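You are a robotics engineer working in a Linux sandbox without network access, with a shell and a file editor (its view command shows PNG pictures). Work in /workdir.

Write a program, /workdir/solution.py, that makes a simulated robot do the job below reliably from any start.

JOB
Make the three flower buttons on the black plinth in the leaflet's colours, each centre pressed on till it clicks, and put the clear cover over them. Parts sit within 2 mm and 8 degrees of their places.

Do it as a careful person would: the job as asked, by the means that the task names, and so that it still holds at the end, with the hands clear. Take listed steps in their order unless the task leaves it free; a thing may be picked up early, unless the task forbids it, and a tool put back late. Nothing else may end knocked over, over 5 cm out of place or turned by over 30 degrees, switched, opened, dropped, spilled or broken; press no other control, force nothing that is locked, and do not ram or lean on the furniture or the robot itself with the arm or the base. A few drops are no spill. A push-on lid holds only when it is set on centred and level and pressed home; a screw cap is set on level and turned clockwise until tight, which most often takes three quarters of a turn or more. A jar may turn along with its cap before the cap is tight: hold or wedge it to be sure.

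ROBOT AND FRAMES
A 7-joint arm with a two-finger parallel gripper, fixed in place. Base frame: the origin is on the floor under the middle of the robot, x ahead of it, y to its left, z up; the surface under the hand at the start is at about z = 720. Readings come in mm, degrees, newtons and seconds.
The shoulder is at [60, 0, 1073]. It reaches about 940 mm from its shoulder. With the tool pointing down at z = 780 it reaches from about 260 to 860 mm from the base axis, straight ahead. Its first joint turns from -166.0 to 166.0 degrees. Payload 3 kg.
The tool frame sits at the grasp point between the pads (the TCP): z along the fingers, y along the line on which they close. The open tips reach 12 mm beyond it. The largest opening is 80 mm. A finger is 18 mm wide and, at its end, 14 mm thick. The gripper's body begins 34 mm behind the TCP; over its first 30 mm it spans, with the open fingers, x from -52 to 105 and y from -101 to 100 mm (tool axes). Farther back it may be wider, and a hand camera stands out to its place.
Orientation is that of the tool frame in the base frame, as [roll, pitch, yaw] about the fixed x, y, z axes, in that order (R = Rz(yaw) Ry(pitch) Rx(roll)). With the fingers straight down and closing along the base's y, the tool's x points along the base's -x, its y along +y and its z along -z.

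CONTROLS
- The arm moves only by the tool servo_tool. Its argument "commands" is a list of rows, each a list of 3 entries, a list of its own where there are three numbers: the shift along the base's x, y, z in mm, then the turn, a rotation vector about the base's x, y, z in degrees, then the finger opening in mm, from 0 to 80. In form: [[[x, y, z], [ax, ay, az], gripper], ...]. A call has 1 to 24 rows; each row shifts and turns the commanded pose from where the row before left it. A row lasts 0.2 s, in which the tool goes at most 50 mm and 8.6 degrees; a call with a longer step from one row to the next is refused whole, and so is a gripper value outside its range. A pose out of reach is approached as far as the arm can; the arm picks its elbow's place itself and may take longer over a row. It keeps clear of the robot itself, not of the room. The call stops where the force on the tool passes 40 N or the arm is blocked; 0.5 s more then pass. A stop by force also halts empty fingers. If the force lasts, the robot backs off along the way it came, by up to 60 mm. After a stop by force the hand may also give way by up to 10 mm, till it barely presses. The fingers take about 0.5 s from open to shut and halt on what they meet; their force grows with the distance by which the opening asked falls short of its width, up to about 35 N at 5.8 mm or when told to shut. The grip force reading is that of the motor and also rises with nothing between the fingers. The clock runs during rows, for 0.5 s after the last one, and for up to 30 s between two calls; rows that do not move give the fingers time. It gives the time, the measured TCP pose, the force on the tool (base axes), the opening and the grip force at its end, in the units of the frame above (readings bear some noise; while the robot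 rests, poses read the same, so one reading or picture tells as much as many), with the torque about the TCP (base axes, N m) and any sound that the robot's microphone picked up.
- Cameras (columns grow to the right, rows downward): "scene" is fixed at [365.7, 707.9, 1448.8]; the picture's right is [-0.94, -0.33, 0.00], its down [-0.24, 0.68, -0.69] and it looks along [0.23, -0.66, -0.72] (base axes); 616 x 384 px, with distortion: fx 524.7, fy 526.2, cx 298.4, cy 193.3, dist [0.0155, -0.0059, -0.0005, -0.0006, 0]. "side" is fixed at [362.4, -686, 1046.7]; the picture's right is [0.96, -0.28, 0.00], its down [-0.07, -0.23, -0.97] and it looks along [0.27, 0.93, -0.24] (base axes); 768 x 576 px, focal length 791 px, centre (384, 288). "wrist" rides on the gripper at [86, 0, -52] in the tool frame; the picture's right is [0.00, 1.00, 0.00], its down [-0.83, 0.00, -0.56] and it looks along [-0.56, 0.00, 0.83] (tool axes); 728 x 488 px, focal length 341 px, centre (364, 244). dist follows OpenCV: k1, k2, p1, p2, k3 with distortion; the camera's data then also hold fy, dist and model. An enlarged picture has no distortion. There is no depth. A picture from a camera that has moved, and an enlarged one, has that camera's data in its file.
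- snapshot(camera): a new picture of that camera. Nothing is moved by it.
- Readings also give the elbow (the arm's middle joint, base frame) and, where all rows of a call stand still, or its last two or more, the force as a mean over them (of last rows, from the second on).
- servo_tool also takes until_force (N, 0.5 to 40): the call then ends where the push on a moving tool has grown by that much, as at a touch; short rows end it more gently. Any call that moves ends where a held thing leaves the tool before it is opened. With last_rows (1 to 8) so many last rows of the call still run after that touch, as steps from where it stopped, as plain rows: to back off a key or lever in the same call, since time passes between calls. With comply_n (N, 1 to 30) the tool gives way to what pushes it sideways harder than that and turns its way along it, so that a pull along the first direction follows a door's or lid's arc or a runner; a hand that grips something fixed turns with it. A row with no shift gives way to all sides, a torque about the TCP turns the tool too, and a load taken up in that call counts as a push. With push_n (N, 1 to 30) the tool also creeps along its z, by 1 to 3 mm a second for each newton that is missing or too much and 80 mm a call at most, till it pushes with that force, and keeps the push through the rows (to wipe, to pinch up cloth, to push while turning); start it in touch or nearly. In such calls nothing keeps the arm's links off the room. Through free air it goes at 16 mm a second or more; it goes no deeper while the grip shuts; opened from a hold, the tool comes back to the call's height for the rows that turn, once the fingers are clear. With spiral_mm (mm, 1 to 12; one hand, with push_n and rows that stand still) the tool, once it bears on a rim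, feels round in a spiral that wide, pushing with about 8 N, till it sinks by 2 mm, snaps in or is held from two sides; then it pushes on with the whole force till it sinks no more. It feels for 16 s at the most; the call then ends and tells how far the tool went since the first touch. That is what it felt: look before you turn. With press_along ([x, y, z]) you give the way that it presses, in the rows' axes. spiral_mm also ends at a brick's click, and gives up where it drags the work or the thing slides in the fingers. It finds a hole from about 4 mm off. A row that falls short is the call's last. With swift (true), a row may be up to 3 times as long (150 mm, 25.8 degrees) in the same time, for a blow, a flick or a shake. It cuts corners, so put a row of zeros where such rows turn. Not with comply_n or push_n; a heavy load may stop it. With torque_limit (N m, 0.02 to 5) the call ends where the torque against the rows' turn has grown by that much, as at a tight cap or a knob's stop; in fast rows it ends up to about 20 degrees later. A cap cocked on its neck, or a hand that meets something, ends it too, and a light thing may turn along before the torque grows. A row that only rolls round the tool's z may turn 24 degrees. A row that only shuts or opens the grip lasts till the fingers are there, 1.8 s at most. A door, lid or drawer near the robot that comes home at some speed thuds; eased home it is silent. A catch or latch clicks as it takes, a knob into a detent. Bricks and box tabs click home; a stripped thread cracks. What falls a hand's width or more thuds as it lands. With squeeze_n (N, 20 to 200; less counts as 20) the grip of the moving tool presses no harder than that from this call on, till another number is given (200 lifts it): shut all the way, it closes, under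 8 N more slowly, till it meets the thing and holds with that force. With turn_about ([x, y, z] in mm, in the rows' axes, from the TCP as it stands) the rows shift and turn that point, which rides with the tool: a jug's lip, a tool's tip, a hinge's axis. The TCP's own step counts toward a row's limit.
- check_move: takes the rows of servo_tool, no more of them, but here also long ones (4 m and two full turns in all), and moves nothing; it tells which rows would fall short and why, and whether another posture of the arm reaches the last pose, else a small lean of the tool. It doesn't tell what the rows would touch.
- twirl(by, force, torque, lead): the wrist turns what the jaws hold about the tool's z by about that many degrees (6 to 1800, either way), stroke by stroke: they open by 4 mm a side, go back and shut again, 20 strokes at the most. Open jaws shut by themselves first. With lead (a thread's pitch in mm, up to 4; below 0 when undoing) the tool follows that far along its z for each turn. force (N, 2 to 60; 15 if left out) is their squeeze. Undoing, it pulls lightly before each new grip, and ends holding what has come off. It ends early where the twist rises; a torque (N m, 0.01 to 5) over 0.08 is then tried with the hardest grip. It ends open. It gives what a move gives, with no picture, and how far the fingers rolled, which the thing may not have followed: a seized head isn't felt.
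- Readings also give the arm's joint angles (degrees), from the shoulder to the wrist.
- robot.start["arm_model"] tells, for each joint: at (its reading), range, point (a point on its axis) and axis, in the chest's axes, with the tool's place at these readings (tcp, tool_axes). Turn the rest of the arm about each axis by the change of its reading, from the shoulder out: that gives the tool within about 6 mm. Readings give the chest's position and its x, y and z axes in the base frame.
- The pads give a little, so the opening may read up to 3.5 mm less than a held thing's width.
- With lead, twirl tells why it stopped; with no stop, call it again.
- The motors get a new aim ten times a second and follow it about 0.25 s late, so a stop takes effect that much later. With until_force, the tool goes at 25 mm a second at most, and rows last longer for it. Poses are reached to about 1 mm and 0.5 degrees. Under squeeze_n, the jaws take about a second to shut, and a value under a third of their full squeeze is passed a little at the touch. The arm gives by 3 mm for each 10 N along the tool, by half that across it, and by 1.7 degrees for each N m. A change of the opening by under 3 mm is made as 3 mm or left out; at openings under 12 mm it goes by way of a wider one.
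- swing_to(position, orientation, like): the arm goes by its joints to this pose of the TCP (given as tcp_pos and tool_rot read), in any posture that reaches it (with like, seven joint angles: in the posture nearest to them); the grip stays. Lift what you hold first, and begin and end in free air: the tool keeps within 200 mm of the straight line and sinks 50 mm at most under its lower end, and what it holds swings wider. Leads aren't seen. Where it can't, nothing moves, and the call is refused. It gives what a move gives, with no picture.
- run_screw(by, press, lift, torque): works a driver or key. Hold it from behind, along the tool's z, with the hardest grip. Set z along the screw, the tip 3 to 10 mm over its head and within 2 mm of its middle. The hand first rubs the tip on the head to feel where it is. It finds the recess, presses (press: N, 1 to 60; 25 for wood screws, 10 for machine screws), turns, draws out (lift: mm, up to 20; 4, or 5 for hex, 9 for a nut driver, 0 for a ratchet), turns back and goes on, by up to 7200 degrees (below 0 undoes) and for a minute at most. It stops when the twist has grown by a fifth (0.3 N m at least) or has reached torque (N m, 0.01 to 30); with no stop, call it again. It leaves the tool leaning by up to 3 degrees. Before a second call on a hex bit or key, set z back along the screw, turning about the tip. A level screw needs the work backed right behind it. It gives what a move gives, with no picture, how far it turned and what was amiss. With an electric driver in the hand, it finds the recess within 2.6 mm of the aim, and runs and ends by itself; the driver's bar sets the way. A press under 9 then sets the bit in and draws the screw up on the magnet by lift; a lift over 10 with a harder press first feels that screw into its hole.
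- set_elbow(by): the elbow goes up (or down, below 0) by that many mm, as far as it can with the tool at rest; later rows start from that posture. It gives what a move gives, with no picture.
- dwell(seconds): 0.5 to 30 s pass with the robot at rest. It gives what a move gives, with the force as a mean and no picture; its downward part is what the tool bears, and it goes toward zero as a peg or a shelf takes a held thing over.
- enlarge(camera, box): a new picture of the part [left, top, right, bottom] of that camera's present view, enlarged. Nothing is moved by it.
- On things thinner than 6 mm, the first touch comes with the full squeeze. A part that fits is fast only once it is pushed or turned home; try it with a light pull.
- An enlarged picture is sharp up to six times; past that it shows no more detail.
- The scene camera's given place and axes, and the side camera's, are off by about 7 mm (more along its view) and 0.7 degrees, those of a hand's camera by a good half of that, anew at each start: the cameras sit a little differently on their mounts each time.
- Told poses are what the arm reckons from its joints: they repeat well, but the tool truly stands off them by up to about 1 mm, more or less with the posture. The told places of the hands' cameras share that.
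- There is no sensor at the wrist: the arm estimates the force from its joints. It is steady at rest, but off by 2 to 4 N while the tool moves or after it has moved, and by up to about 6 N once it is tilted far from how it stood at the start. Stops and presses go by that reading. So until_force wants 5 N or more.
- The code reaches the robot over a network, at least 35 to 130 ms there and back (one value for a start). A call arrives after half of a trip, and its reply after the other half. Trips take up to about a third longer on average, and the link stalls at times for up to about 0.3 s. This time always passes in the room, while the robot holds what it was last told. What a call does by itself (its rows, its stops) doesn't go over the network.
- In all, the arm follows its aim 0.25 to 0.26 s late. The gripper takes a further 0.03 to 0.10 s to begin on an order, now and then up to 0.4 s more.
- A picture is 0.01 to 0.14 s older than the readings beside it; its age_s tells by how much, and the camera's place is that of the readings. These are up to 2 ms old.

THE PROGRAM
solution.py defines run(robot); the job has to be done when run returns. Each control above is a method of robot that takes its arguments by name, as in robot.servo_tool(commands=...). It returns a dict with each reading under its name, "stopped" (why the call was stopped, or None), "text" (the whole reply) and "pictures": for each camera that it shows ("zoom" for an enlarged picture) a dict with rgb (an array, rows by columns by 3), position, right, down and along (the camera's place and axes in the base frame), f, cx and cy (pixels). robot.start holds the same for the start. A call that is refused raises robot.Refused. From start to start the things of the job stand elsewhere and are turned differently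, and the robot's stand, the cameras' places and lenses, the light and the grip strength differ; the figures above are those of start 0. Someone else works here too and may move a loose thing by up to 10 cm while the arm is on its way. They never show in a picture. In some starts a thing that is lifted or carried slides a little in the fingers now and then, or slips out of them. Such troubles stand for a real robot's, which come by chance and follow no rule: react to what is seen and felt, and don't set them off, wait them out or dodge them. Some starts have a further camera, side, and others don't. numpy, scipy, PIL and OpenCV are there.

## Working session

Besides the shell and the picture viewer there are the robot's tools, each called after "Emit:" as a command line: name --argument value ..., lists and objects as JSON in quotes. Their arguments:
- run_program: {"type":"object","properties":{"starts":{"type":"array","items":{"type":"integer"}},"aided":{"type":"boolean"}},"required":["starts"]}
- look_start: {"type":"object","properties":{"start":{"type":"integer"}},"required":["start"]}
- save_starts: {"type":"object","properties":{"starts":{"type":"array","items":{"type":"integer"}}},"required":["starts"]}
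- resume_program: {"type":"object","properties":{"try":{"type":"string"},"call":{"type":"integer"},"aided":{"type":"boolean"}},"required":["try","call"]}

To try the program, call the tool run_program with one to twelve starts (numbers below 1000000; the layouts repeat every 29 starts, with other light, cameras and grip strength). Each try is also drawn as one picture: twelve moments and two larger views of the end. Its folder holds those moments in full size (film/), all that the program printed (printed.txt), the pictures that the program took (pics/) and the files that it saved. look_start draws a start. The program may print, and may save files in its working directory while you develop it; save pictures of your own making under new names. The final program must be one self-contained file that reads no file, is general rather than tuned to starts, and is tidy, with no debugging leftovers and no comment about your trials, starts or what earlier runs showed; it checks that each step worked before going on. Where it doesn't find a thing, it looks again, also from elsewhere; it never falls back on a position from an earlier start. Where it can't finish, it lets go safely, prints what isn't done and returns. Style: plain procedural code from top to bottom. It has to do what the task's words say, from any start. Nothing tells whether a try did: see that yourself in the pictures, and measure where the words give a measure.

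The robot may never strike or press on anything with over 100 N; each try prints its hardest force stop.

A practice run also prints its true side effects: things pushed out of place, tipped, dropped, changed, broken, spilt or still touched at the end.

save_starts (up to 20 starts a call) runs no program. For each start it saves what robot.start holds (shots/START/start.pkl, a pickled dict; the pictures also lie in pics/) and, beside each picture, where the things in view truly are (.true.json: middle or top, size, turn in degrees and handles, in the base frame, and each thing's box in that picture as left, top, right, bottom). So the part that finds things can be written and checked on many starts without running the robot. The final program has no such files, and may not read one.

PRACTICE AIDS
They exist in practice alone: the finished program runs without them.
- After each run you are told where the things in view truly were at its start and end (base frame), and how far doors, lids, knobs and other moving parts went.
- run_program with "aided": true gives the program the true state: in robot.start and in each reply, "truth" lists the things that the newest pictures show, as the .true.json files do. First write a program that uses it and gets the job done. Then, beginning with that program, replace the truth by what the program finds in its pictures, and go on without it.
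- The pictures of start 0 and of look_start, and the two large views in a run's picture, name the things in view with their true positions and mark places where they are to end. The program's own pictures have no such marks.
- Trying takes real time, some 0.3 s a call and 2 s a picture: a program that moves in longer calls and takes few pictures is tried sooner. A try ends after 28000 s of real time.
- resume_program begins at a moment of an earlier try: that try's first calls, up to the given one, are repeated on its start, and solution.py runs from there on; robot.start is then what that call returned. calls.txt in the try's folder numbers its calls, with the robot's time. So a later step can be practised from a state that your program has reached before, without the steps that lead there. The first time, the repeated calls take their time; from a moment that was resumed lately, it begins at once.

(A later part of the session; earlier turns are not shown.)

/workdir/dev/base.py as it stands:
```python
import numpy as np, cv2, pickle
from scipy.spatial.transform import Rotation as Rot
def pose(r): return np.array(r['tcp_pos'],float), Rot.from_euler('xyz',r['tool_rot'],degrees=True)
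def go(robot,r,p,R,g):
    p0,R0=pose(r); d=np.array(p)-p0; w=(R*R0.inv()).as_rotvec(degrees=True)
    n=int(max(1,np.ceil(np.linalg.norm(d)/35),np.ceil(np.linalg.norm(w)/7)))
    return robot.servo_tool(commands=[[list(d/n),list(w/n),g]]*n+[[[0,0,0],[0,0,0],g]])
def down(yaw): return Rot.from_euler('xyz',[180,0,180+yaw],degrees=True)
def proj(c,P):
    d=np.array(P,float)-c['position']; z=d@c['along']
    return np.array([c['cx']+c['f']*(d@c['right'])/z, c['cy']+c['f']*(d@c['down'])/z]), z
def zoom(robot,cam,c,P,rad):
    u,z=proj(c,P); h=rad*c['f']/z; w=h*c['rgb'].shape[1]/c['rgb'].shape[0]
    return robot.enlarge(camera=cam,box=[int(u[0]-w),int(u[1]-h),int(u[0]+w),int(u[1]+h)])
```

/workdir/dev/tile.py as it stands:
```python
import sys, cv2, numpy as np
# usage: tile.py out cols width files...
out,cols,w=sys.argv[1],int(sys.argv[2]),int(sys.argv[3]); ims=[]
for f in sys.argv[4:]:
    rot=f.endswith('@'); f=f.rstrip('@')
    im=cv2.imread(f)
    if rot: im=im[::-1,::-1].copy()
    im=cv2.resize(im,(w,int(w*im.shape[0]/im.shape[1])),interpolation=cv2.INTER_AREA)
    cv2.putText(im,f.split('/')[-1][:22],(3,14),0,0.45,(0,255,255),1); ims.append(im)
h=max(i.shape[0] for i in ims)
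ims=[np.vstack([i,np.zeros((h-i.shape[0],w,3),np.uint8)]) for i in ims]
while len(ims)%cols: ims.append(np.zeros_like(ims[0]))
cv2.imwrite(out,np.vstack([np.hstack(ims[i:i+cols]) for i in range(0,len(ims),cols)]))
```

View /workdir/dev/m.png

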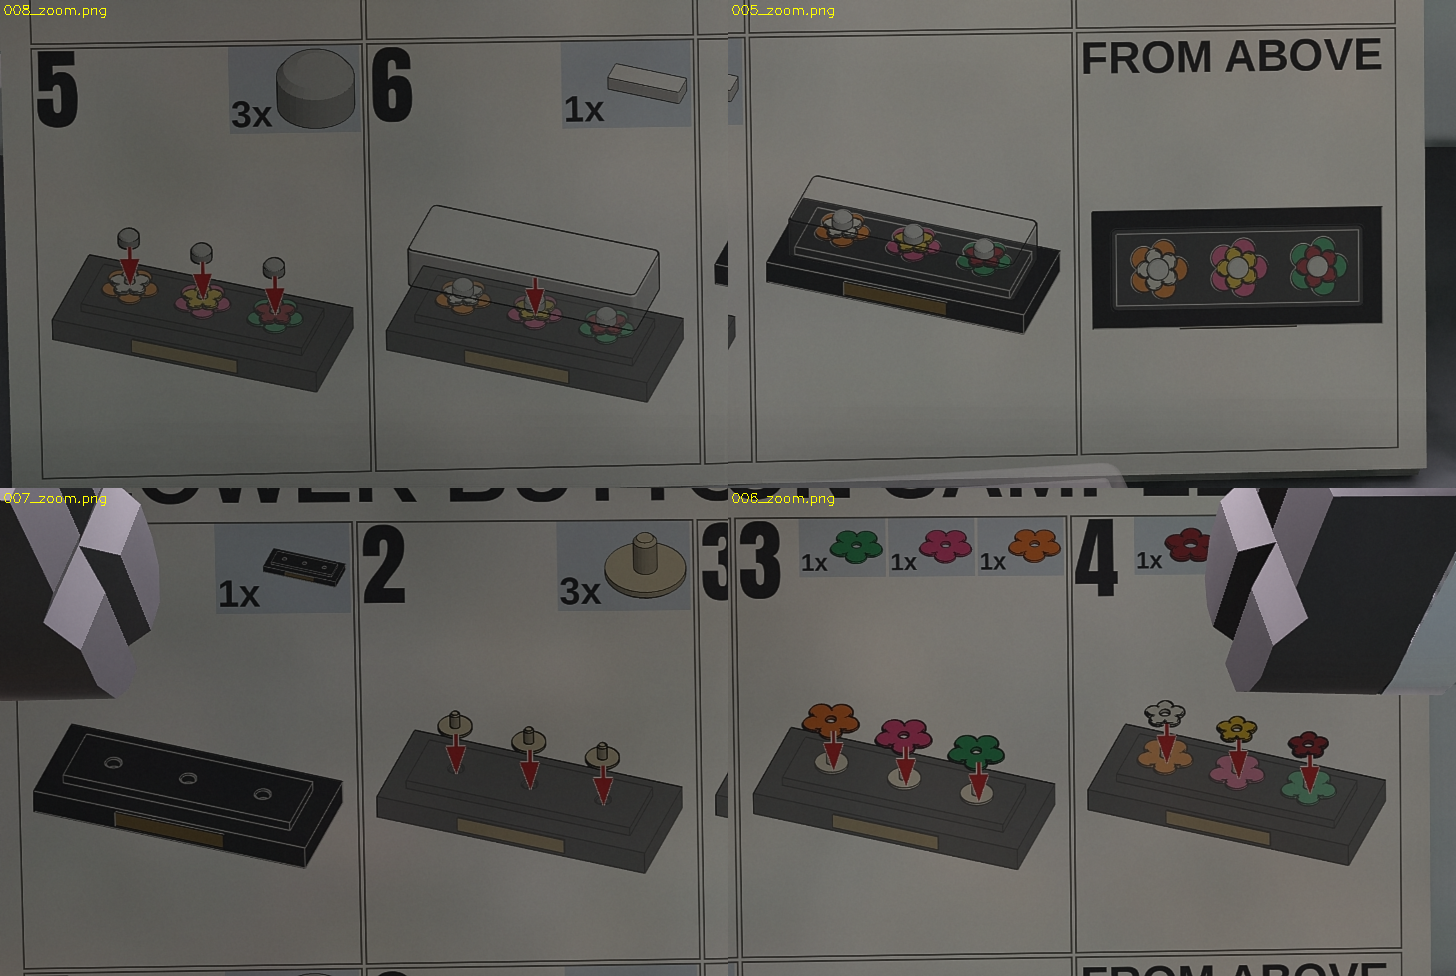

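View /workdir/dev/m2.png

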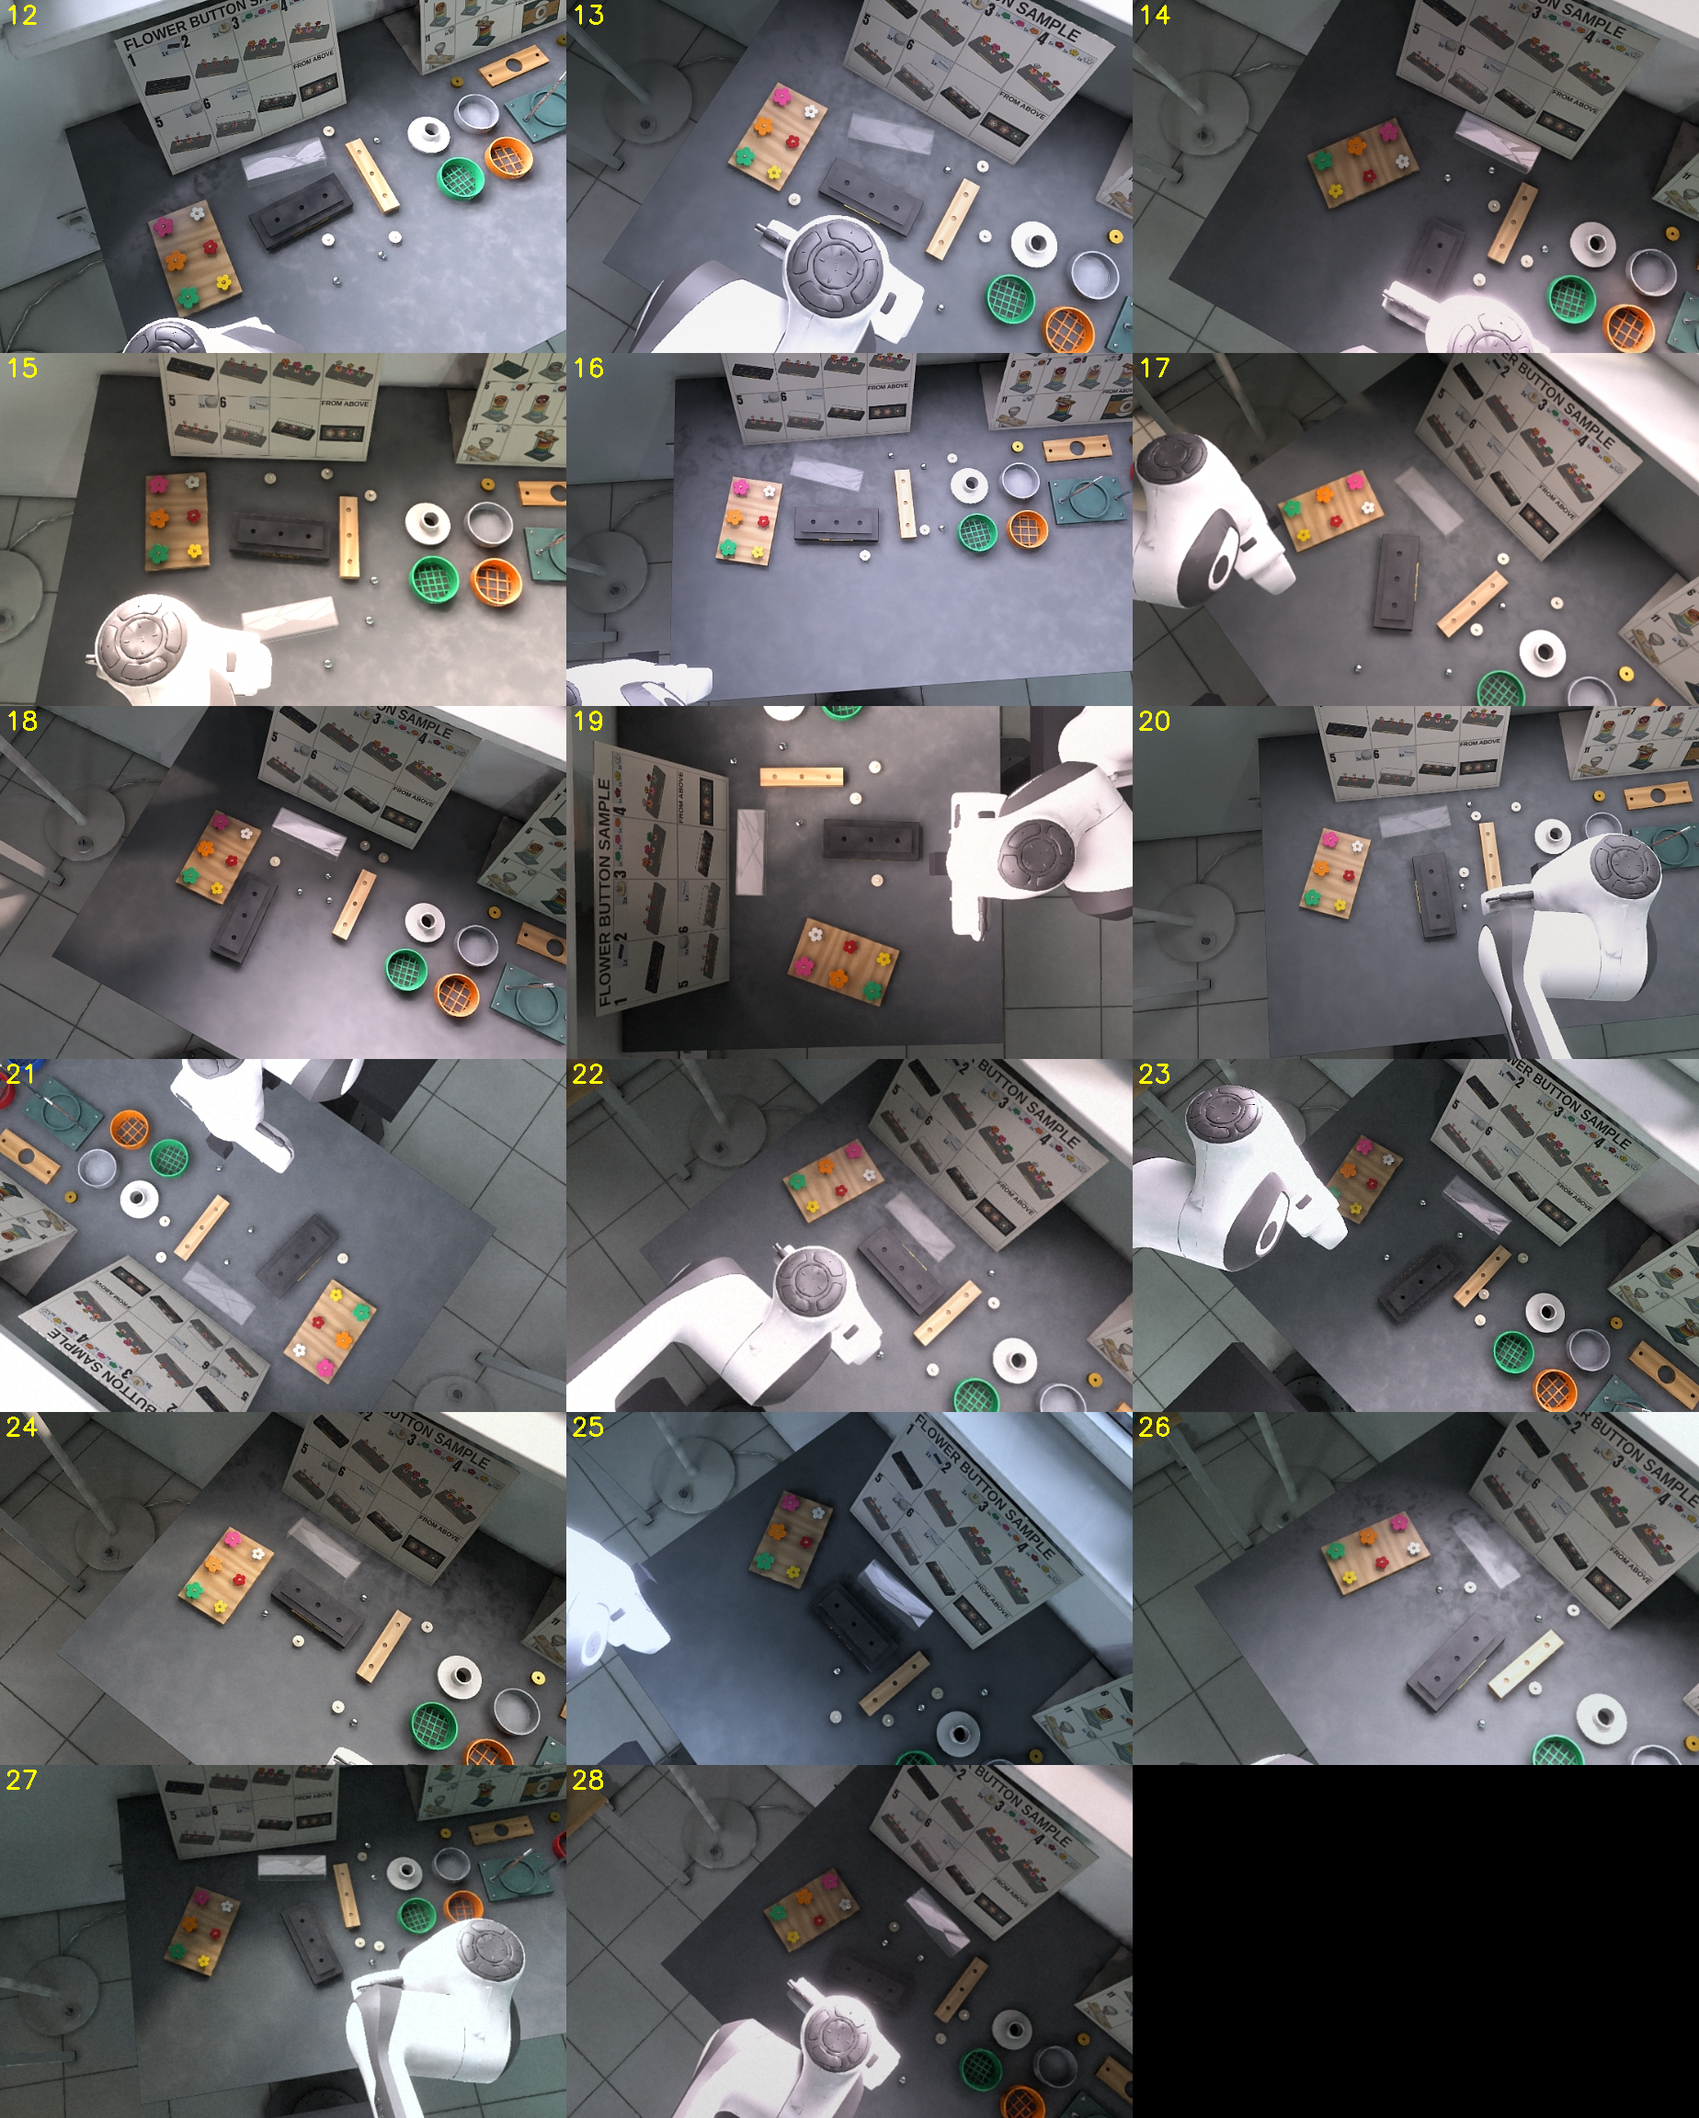

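```bash
cd /workdir; P=runs/004_start0/pics; python3 dev/tile.py dev/m3.png 3 520 $P/001_zoom.png $P/002_zoom.png $P/011_zoom.png $P/016_zoom.png $P/020_zoom.png $P/022_zoom.png $P/010_wrist.png $P/015_wrist.png $P/019_wrist.png && python3 -c "
import cv2
im=cv2.imread('$P/005_zoom.png')[::-1,::-1][190:345,350:670]
im=cv2.resize(im,None,fx=3.5,fy=3.5,interpolation=cv2.INTER_CUBIC)
cv2.imwrite('dev/m4.png',cv2.convertScaleAbs(im,alpha=1.8))"
```

```text
(no output)
```

View /workdir/dev/m3.png

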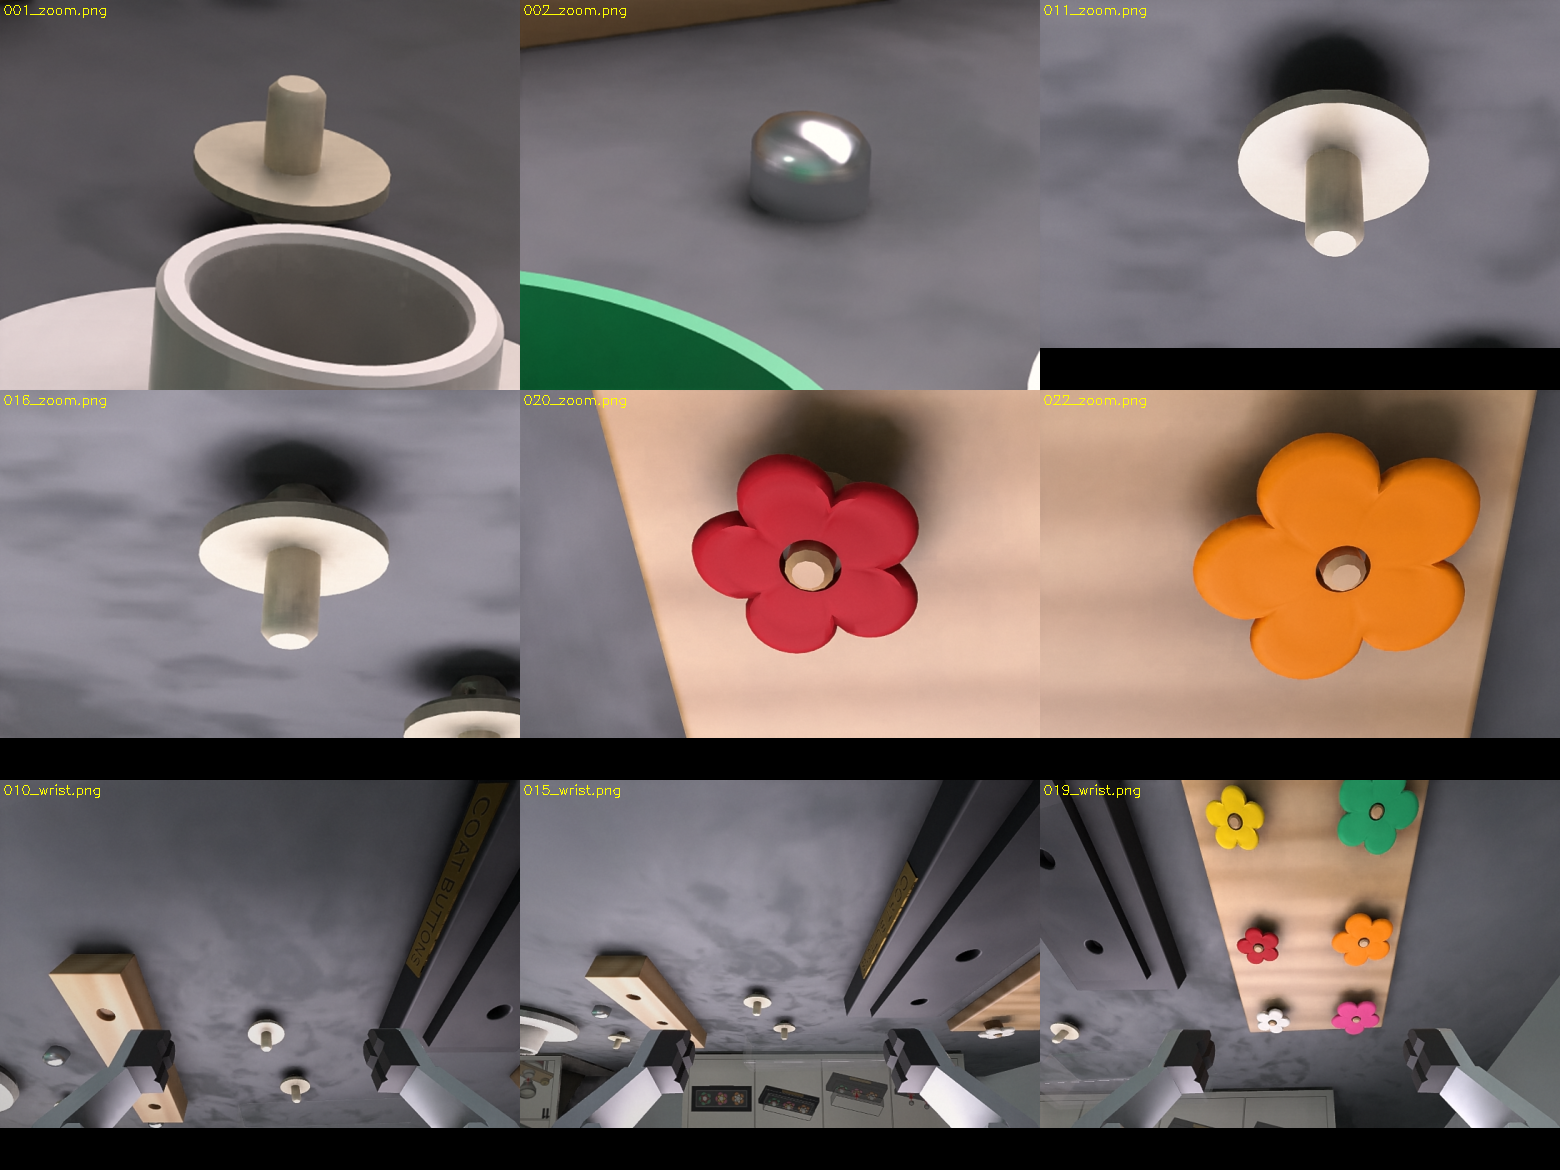

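View /workdir/dev/m4.png

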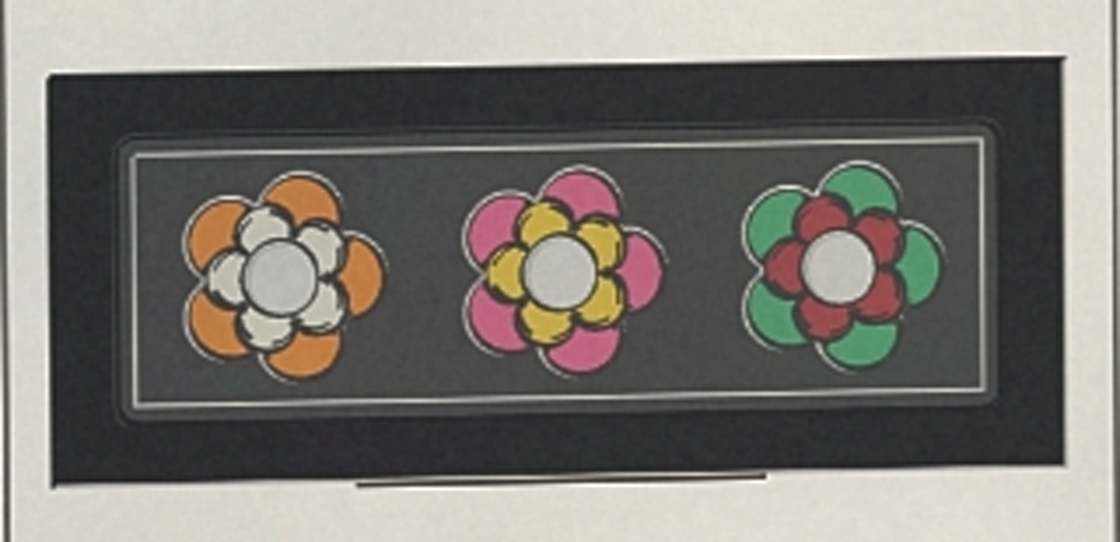

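```bash
cd /workdir; cat dev/base.py > solution.py; cat >> solution.py <<'E'
def run(robot):
    r=robot.start
    print(r['truth'][:2] if isinstance(r['truth'],list) else r['truth'])
    c=r['pictures']['side']
    print({k:v for k,v in c.items() if k!='rgb'})
    zoom(robot,'side',c,[697,-130,730],25)
    for x,tilt in [(830,0),(840,0),(850,0),(860,0),(860,5),(880,5),(880,10),(900,10),(900,15),(920,15),(920,20),(940,20),(940,25),(960,30)]:
        p0,R0=pose(r); R=Rot.from_euler('y',-tilt,degrees=True)*down(0)
        q=robot.check_move(commands=[[list(np.array([x,0,740])-p0),list((R*R0.inv()).as_rotvec(degrees=True)),80]])
        print(x,tilt,q['text'].replace('\n',' | '), [k for k in q])
    a=np.degrees(np.arctan2(c['along'][1],c['along'][0]))
    P=c['position']+c['along']*420; P[2]=max(P[2],900); print(P,a)
    for yaw in (a-90,a-45,a):
        r=go(robot,r,P,down(yaw),80)
        zoom(robot,'side',c,P+[0,0,60],130)
        if yaw==a-90: 
            zoom(robot,'side',c,P+[0,0,0],45)
        if yaw==a-45: 
            zoom(robot,'side',c,P+[0,0,0],45)
    r=go(robot,r,P,down(a),20)
    zoom(robot,'side',c,P+[0,0,10],35)
    s=robot.snapshot(camera='wrist')['pictures']['wrist']
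    zoom(robot,'wrist',s,r['tcp_pos'],25)
    r=go(robot,r,P,down(a),0)
    print(r['text'])
    zoom(robot,'side',c,P+[0,0,10],35)
    r=go(robot,r,[600,-60,900],down(0),80)
    s=robot.snapshot(camera='wrist')
    print(s['truth'])
    zoom(robot,'wrist',s['pictures']['wrist'],[697,-130,730],25)
E
```

```text
(no output)
```

Emit:
run_program --starts '[3]' --aided true

```text
start 3: the program crashed; ended at 7 s after 17 calls; force stops 0; side effects: none; picture: runs/005_start3/film.png
truly, at the start (base frame, mm): sample plinth middle [698.0, 102.0, 733.0], turned -91.0 degrees; button back middle [697.0, -130.0, 730.0], turned 171.0 degrees; large orange petal ring middle [715.0, 322.0, 742.0], turned -87.0 degrees; small white petal ring middle [794.0, 257.0, 742.0], turned -56.0 degrees; button back middle [595.0, 30.0, 730.0], turned -75.0 degrees; large pink petal ring middle [790.0, 326.0, 742.0], turned -70.0 degrees; small yellow petal ring middle [645.0, 248.0, 742.0], turned -39.0 degrees; button back middle [591.0, -21.0, 730.0], turned -40.0 degrees; large green petal ring middle [641.0, 318.0, 742.0], turned -53.0 degrees; small red petal ring middle [720.0, 253.0, 742.0], turned -22.0 degrees; clear cover middle [806.0, 85.0, 737.0], turned -95.0 degrees; button centre middle [474.0, 92.0, 725.0], turned 80.0 degrees; button centre middle [550.0, 34.0, 725.0], turned 68.0 degrees; button centre middle [694.0, -112.0, 725.0], turned -66.0 degrees; green sieve middle [630.0, -207.0, 734.0], turned -81.0 degrees; parts rail middle [715.0, -45.0, 729.0], turned 0.0 degrees
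truly, at the end (base frame, mm): sample plinth middle [698.0, 102.0, 733.0], turned -91.0 degrees; button back middle [697.0, -130.0, 730.0], turned 171.0 degrees; large orange petal ring middle [715.0, 322.0, 742.0], turned -87.0 degrees; small white petal ring middle [794.0, 257.0, 742.0], turned -56.0 degrees; button back middle [595.0, 30.0, 730.0], turned -75.0 degrees; large pink petal ring middle [790.0, 326.0, 742.0], turned -70.0 degrees; small yellow petal ring middle [645.0, 248.0, 742.0], turned -39.0 degrees; button back middle [591.0, -21.0, 730.0], turned -40.0 degrees; large green petal ring middle [641.0, 318.0, 742.0], turned -53.0 degrees; small red petal ring middle [720.0, 253.0, 742.0], turned -22.0 degrees; clear cover middle [806.0, 85.0, 737.0], turned -95.0 degrees; button centre middle [474.0, 92.0, 725.0], turned 80.0 degrees; button centre middle [550.0, 34.0, 725.0], turned 68.0 degrees; button centre middle [694.0, -112.0, 725.0], turned -66.0 degrees; peg board middle [717.0, 289.0, 733.0], turned -87.0 degrees
0.0 degrees; no clear posture reaches the last pose from here; it does with the tool turned by [0.0, -30.0, 0.0] degrees about the base axes) ['stopped', 'text', 'would fall short', 'truth', 'pictures']
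880 10 every row is in reach ['stopped', 'text', 'every row is in reach', 'truth', 'pictures']
900 10 would fall short: row 1 (row 1: the arm is stretched; short by 14.0 mm and 0.0 degrees; no clear posture reaches the last pose from here) ['stopped', 'text', 'would fall short', 'truth', 'pictures']
900 15 every row is in reach ['stopped', 'text', 'every row is in reach', 'truth', 'pictures']
920 15 would fall short: row 1 (row 1: the arm is stretched; short by 22.0 mm and 1.0 degrees; no clear posture reaches the last pose from here) ['stopped', 'text', 'would fall short', 'truth', 'pictures']
920 20 would fall short: row 1 (row 1: the arm is stretched; short by 8.0 mm and 0.0 degrees; no clear posture reaches the last pose from here) ['stopped', 'text', 'would fall short', 'truth', 'pictures']
940 20 would fall short: row 1 (row 1: the arm is stretched; short by 31.0 mm and 1.0 degrees; no clear posture reaches the last pose from here) ['stopped', 'text', 'would fall short', 'truth', 'pictures']
940 25 would fall short: row 1 (row 1: the arm is stretched; short by 19.0 mm and 1.0 degrees; no clear posture reaches the last pose from here) ['stopped', 'text', 'would fall short', 'truth', 'pictures']
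960 30 would fall short: row 1 (row 1: the arm is stretched; short by 32.0 mm and 2.0 degrees; no clear posture reaches the last pose from here) ['stopped', 'text', 'would fall short', 'truth', 'pictures']
[409.642 382.198 974.946] -47.22648740871773
Traceback (most recent call last):
  File "solution.py", line 29, in run
    zoom(robot,'side',c,P+[0,0,60],130)
    ~~~~^^^^^^^^^^^^^^^^^^^^^^^^^^^^^^^
  File "solution.py", line 14, in zoom
    return robot.enlarge(camera=cam,box=[int(u[0]-w),int(u[1]-h),int(u[0]+w),int(u[1]+h)])
           ~~~~~~~~~~~~~^^^^^^^^^^^^^^^^^^^^^^^^^^^^^^^^^^^^^^^^^^^^^^^^^^^^^^^^^^^^^^^^^^
Refused: -79 is not a number from 0 to 576
```

```bash
cd /workdir; head -c 2500 runs/005_start3/printed.txt; python3 - <<'E'
import re
s=open('dev/base.py').read()
s=s.replace("return robot.enlarge(camera=cam,box=[int(u[0]-w),int(u[1]-h),int(u[0]+w),int(u[1]+h)])","H,W=c['rgb'].shape[:2]\n    return robot.enlarge(camera=cam,box=[max(0,int(u[0]-w)),max(0,int(u[1]-h)),min(W,int(u[0]+w)),min(H,int(u[1]+h))])")
open('dev/base.py','w').write(s)
E
cat dev/base.py > solution.py; cat >> solution.py <<'E'
def run(robot):
    r=robot.start
    c=r['pictures']['side']
    zoom(robot,'side',c,[697,-130,730],25)
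    a=np.degrees(np.arctan2(c['along'][1],c['along'][0]))
    P=c['position']+c['along']*640; P[2]=850; print(P,a)
    r=go(robot,r,P+[0,0,60],down(0),80)
    for yaw in (a+90,a+45,a):
        r=go(robot,r,P,down(yaw),80)
        print(r['tcp_pos'],r['tool_rot'])
        zoom(robot,'side',c,P+[0,0,70],130)
        if yaw==a+45: 
            zoom(robot,'side',c,P+[0,0,0],45)
    r=go(robot,r,P,down(a),20)
    zoom(robot,'side',c,P+[0,0,10],35)
    s=robot.snapshot(camera='wrist')['pictures']['wrist']
    zoom(robot,'wrist',s,r['tcp_pos'],25)
    r=go(robot,r,P,down(a),0)
    print(r['text'])
    zoom(robot,'side',c,P+[0,0,10],35)
    r=go(robot,r,[680,-130,830],down(0),80)
    s=robot.snapshot(camera='wrist')
    zoom(robot,'wrist',s['pictures']['wrist'],[697,-130,730],25)
E
```

```text
[{'name': 'sample plinth', 'centre': [698.0, 102.0, 733.0], 'size': [200.0, 80.0, 27.0], 'yaw': -91.0, 'tilt': 0, 'foot_top_z': [720.0, 747.0]}, {'name': 'button back', 'centre': [697.0, -130.0, 730.0], 'size': [24.0, 24.0, 20.0], 'yaw': 171.0, 'tilt': 38, 'foot_top_z': [713.0, 746.0]}]
{'position': array([ 134.5,  679.6, 1085.7]), 'right': array([-0.7341, -0.6791,  0.    ]), 'down': array([-0.1791,  0.1936, -0.9646]), 'along': array([ 0.6551, -0.7081, -0.2637]), 'f': 791.3, 'cx': 384.0, 'cy': 288.0, 'age_s': 0.036}
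830 0 every row is in reach ['stopped', 'text', 'every row is in reach', 'truth', 'pictures']
840 0 every row is in reach ['stopped', 'text', 'every row is in reach', 'truth', 'pictures']
850 0 every row is in reach ['stopped', 'text', 'every row is in reach', 'truth', 'pictures']
860 0 would fall short: row 1 (row 1: the arm is stretched; short by 4.0 mm and 0.0 degrees; no clear posture reaches the last pose from here; it does with the tool turned by [0.0, -30.0, 0.0] degrees about the base axes) ['stopped', 'text', 'would fall short', 'truth', 'pictures']
860 5 every row is in reach ['stopped', 'text', 'every row is in reach', 'truth', 'pictures']
880 5 would fall short: row 1 (row 1: the arm is stretched; short by 9.0 mm and 0.0 degrees; no clear posture reaches the last pose from here; it does with the tool turned by [0.0, -30.0, 0.0] degrees about the base axes) ['stopped', 'text', 'would fall short', 'truth', 'pictures']
880 10 every row is in reach ['stopped', 'text', 'every row is in reach', 'truth', 'pictures']
900 10 would fall short: row 1 (row 1: the arm is stretched; short by 14.0 mm and 0.0 degrees; no clear posture reaches the last pose from here) ['stopped', 'text', 'would fall short', 'truth', 'pictures']
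900 15 every row is in reach ['stopped', 'text', 'every row is in reach', 'truth', 'pictures']
920 15 would fall short: row 1 (row 1: the arm is stretched; short by 22.0 mm and 1.0 degrees; no clear posture reaches the last pose from here) ['stopped', 'text', 'would fall short', 'truth', 'pictures']
920 20 would fall short: row 1 (row 1: the arm is stretched; short by 8.0 mm and 0.0 degrees; no clear posture reaches the last pose from here) ['stopped', 'text', 'would fall short', 'truth', 'pictures']
940 20 would fall short: row 1 (row 1: the arm is stretched; short by 31.0 mm and 1.0 degrees; no clear posture reaches the last pose from here) ['stopped', 'text', 'would fall short', 'truth', 'pictures']
940 25 would fall short
```

Emit:
run_program --starts '[3]' --aided true

```text
start 3: the program ran to its end; ended at 15 s after 18 calls; force stops 0; side effects: none; picture: runs/006_start3/film.png
truly, at the start (base frame, mm): sample plinth middle [698.0, 102.0, 733.0], turned -91.0 degrees; button back middle [697.0, -130.0, 730.0], turned 171.0 degrees; large orange petal ring middle [715.0, 322.0, 742.0], turned -87.0 degrees; small white petal ring middle [794.0, 257.0, 742.0], turned -56.0 degrees; button back middle [595.0, 30.0, 730.0], turned -75.0 degrees; large pink petal ring middle [790.0, 326.0, 742.0], turned -70.0 degrees; small yellow petal ring middle [645.0, 248.0, 742.0], turned -39.0 degrees; button back middle [591.0, -21.0, 730.0], turned -40.0 degrees; large green petal ring middle [641.0, 318.0, 742.0], turned -53.0 degrees; small red petal ring middle [720.0, 253.0, 742.0], turned -22.0 degrees; clear cover middle [806.0, 85.0, 737.0], turned -95.0 degrees; button centre middle [474.0, 92.0, 725.0], turned 80.0 degrees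; button centre middle [550.0, 34.0, 725.0], turned 68.0 degrees; button centre middle [694.0, -112.0, 725.0], turned -66.0 degrees; green sieve middle [630.0, -207.0, 734.0], turned -81.0 degrees; parts rail middle [715.0, -45.0, 729.0], turned 0.0 degrees
truly, at the end (base frame, mm): sample plinth middle [698.0, 102.0, 733.0], turned -91.0 degrees; button back middle [697.0, -130.0, 730.0], turned 171.0 degrees; large orange petal ring middle [715.0, 322.0, 742.0], turned -87.0 degrees; small white petal ring middle [794.0, 257.0, 742.0], turned -56.0 degrees; button back middle [595.0, 30.0, 730.0], turned -75.0 degrees; large pink petal ring middle [790.0, 326.0, 742.0], turned -70.0 degrees; small yellow petal ring middle [645.0, 248.0, 742.0], turned -39.0 degrees; button back middle [591.0, -21.0, 730.0], turned -40.0 degrees; large green petal ring middle [641.0, 318.0, 742.0], turned -53.0 degrees; small red petal ring middle [720.0, 253.0, 742.0], turned -22.0 degrees; clear cover middle [806.0, 85.0, 737.0], turned -95.0 degrees; button centre middle [474.0, 92.0, 725.0], turned 80.0 degrees; button centre middle [550.0, 34.0, 725.0], turned 68.0 degrees; button centre middle [694.0, -112.0, 725.0], turned -66.0 degrees; green sieve middle [630.0, -207.0, 734.0], turned -81.0 degrees; parts rail middle [715.0, -45.0, 729.0], turned 0.0 degrees
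[553.764 226.416 850.   ] -47.22648740871773
[554.0, 225.8, 849.4] [-180.0, 0.1, -137.1]
[554.4, 226.1, 850.1] [179.8, 0.2, 177.8]
[553.5, 226.1, 850.5] [179.9, -0.3, 132.7]
t: 11.8
tcp_pos: [553.6, 226.5, 850.4]
tool_rot: [-180.0, 0.3, 132.7]
ft_force: [-1.0, 1.5, 0.0]
moment: [-0.22, -0.27, -0.01]
opening: 0.0
finger_force: 26.9
joint angles: [34.8, 20.1, -9.8, 128.9, 5.9, 31.3, 67.9]
elbow: [220.0, 94.0, 1341.9]
joints allow a turn about the tool's z of: [90.0, -320.0]
chest position: [-0.1, 0.1, 1073.0]
chest axes: [[1.0, 0.0, 0.0], [0.0, 1.0, 0.0], [0.0, 0.0, 1.0]]
```

```bash
cd /workdir; P=runs/006_start3/pics; ls $P/*zoom.png; python3 dev/tile.py dev/m3.png 3 560 $P/*zoom.png
```

```text
runs/006_start3/pics/001_zoom.png
runs/006_start3/pics/005_zoom.png
runs/006_start3/pics/007_zoom.png
runs/006_start3/pics/008_zoom.png
runs/006_start3/pics/010_zoom.png
runs/006_start3/pics/013_zoom.png
runs/006_start3/pics/015_zoom.png
runs/006_start3/pics/017_zoom.png
runs/006_start3/pics/020_zoom.png
```

View /workdir/dev/m3.png

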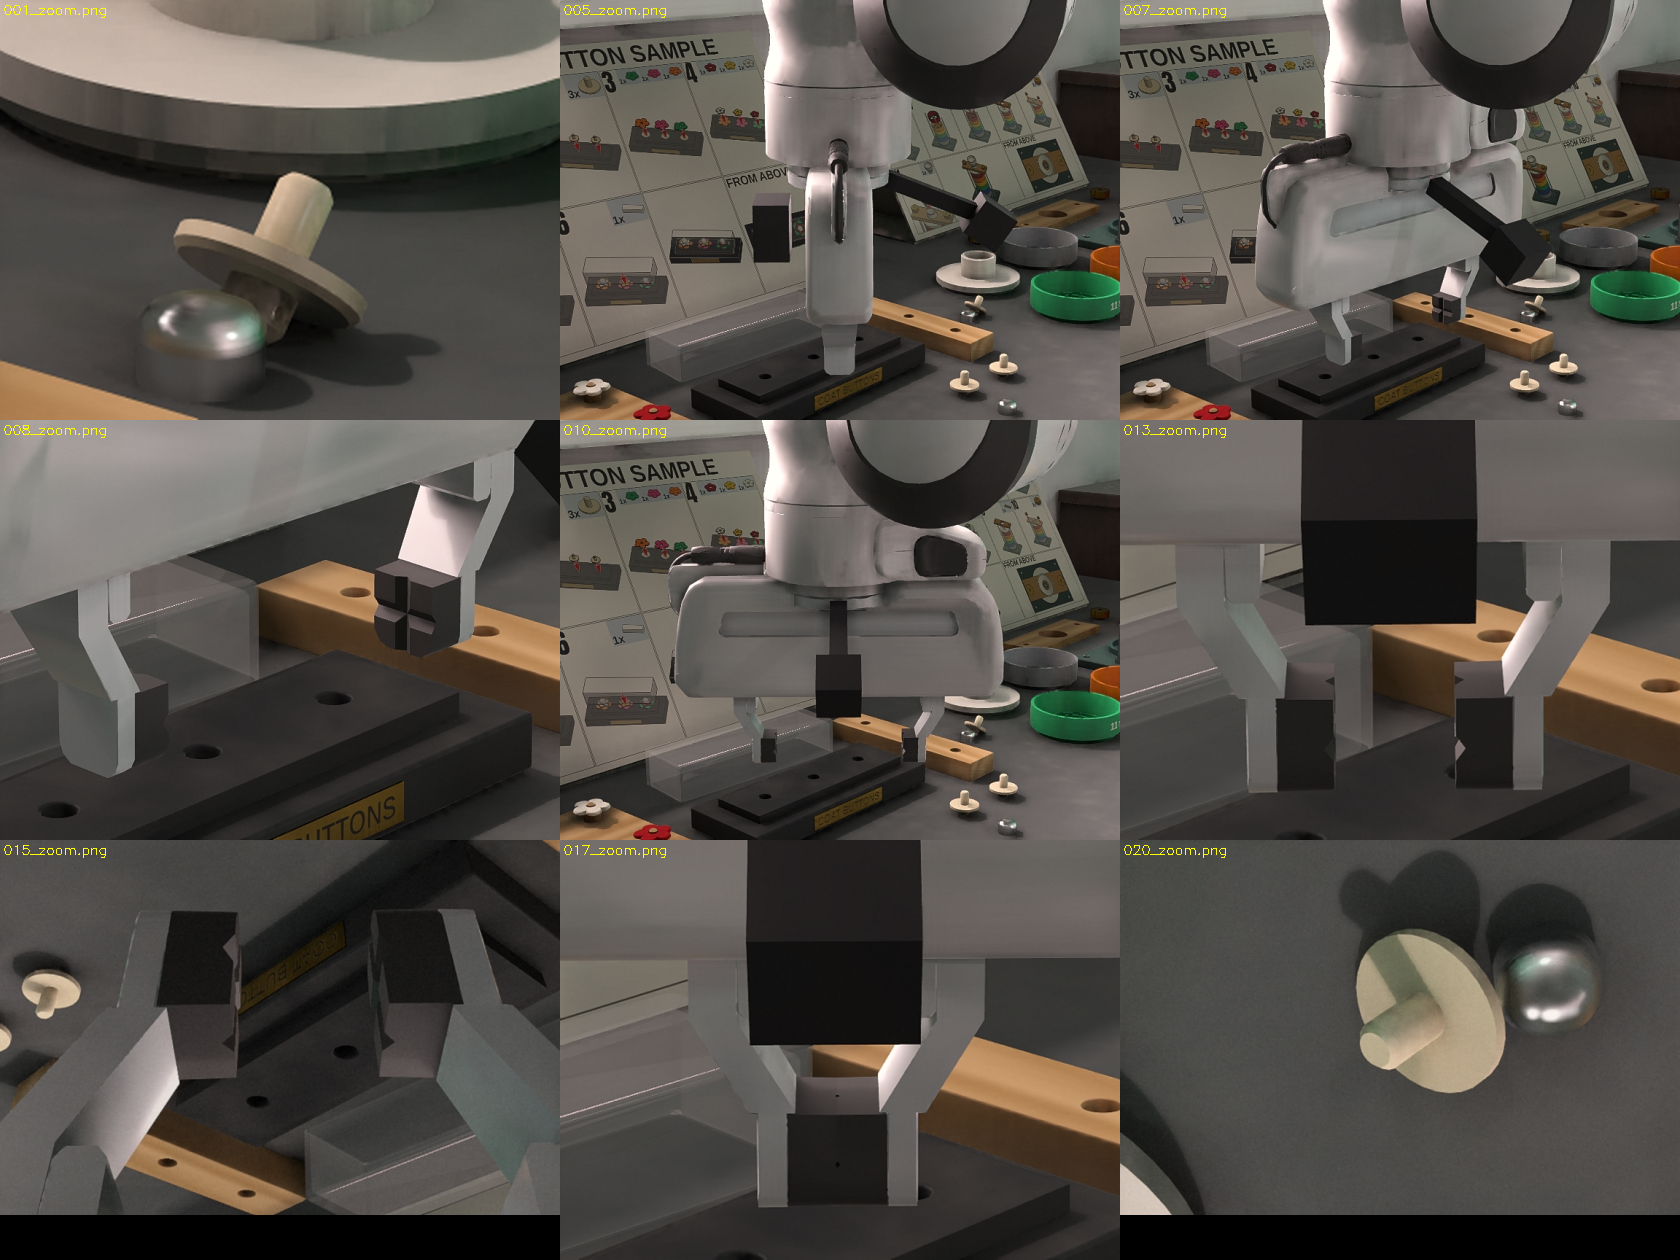

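```bash
cd /workdir
cat dev/base.py > solution.py; cat >> solution.py <<'E'
def err(r,p,R):
    p0,R0=pose(r); return np.round(np.array(p)-p0,2), np.round((R*R0.inv()).as_rotvec(degrees=True),2)
def run(robot):
    r=robot.start
    print('tool',r['tcp_pos'],r['tool_rot'],{k:v for k,v in r['pictures']['wrist'].items() if k!='rgb'})
    C=np.array([544,162,747.])
    for (d,yaw,tilt) in [([0,0,55],0,0),([0,0,55],-80,0),([0,0,55],0,0),([0,0,55],90,0),([0,0,55],180,0),([0,0,120],180,0),([0,0,120],90,0),([0,0,120],0,0),([0,0,120],-80,0),([70,0,80],0,0),([0,50,80],0,0),([-20,0,70],0,-25),([20,0,70],0,25)]:
        P=C+d; R=Rot.from_euler('y',tilt,degrees=True)*down(yaw)
        r=go(robot,r,P,R,80); s=str(err(r,P,R))
        for k in range(3):
            r=go(robot,r,P,R,80); s+=' '+str(err(r,P,R))
        print(d,yaw,tilt,s.replace('array',''),r['ft_force'],r['joint angles'])
        c=robot.snapshot(camera='wrist')['pictures']['wrist']
        zoom(robot,'wrist',c,C,65)
        for x in (-55,0,55):
            try: zoom(robot,'wrist',c,C+[x,0,0],12)
            except robot.Refused as e: print(e)
    r=go(robot,r,C+[0,0,60],down(0),80)
    for st in [[0,0,0]]*2+[[.3,0,0]]*5+[[-.3,0,0]]*6+[[0,.3,0]]*4+[[0,0,-.3]]*5:
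        r=robot.servo_tool(commands=[[st,[0,0,0],80]]); print(st,r['tcp_pos'],r['tool_rot'],r['ft_force'],r['t'])
    for k in range(3):
        r=robot.dwell(seconds=1); print(r['tcp_pos'],r['tool_rot'],r['ft_force'])
    r=go(robot,r,[450,0,760],down(0),0)
    r=robot.servo_tool(commands=[[[0,0,-2],[0,0,0],0]]*20,until_force=6); print(r['text'])
    r=robot.dwell(seconds=1); print(r['tcp_pos'],r['tool_rot'],r['ft_force'])
    for k in range(5):
        r=robot.servo_tool(commands=[[[0,0,-1],[0,0,0],0]]); print(r['tcp_pos'],r['tool_rot'],r['ft_force'])
    r=go(robot,r,[450,0,800],down(0),0)
E
```

```text
(no output)
```

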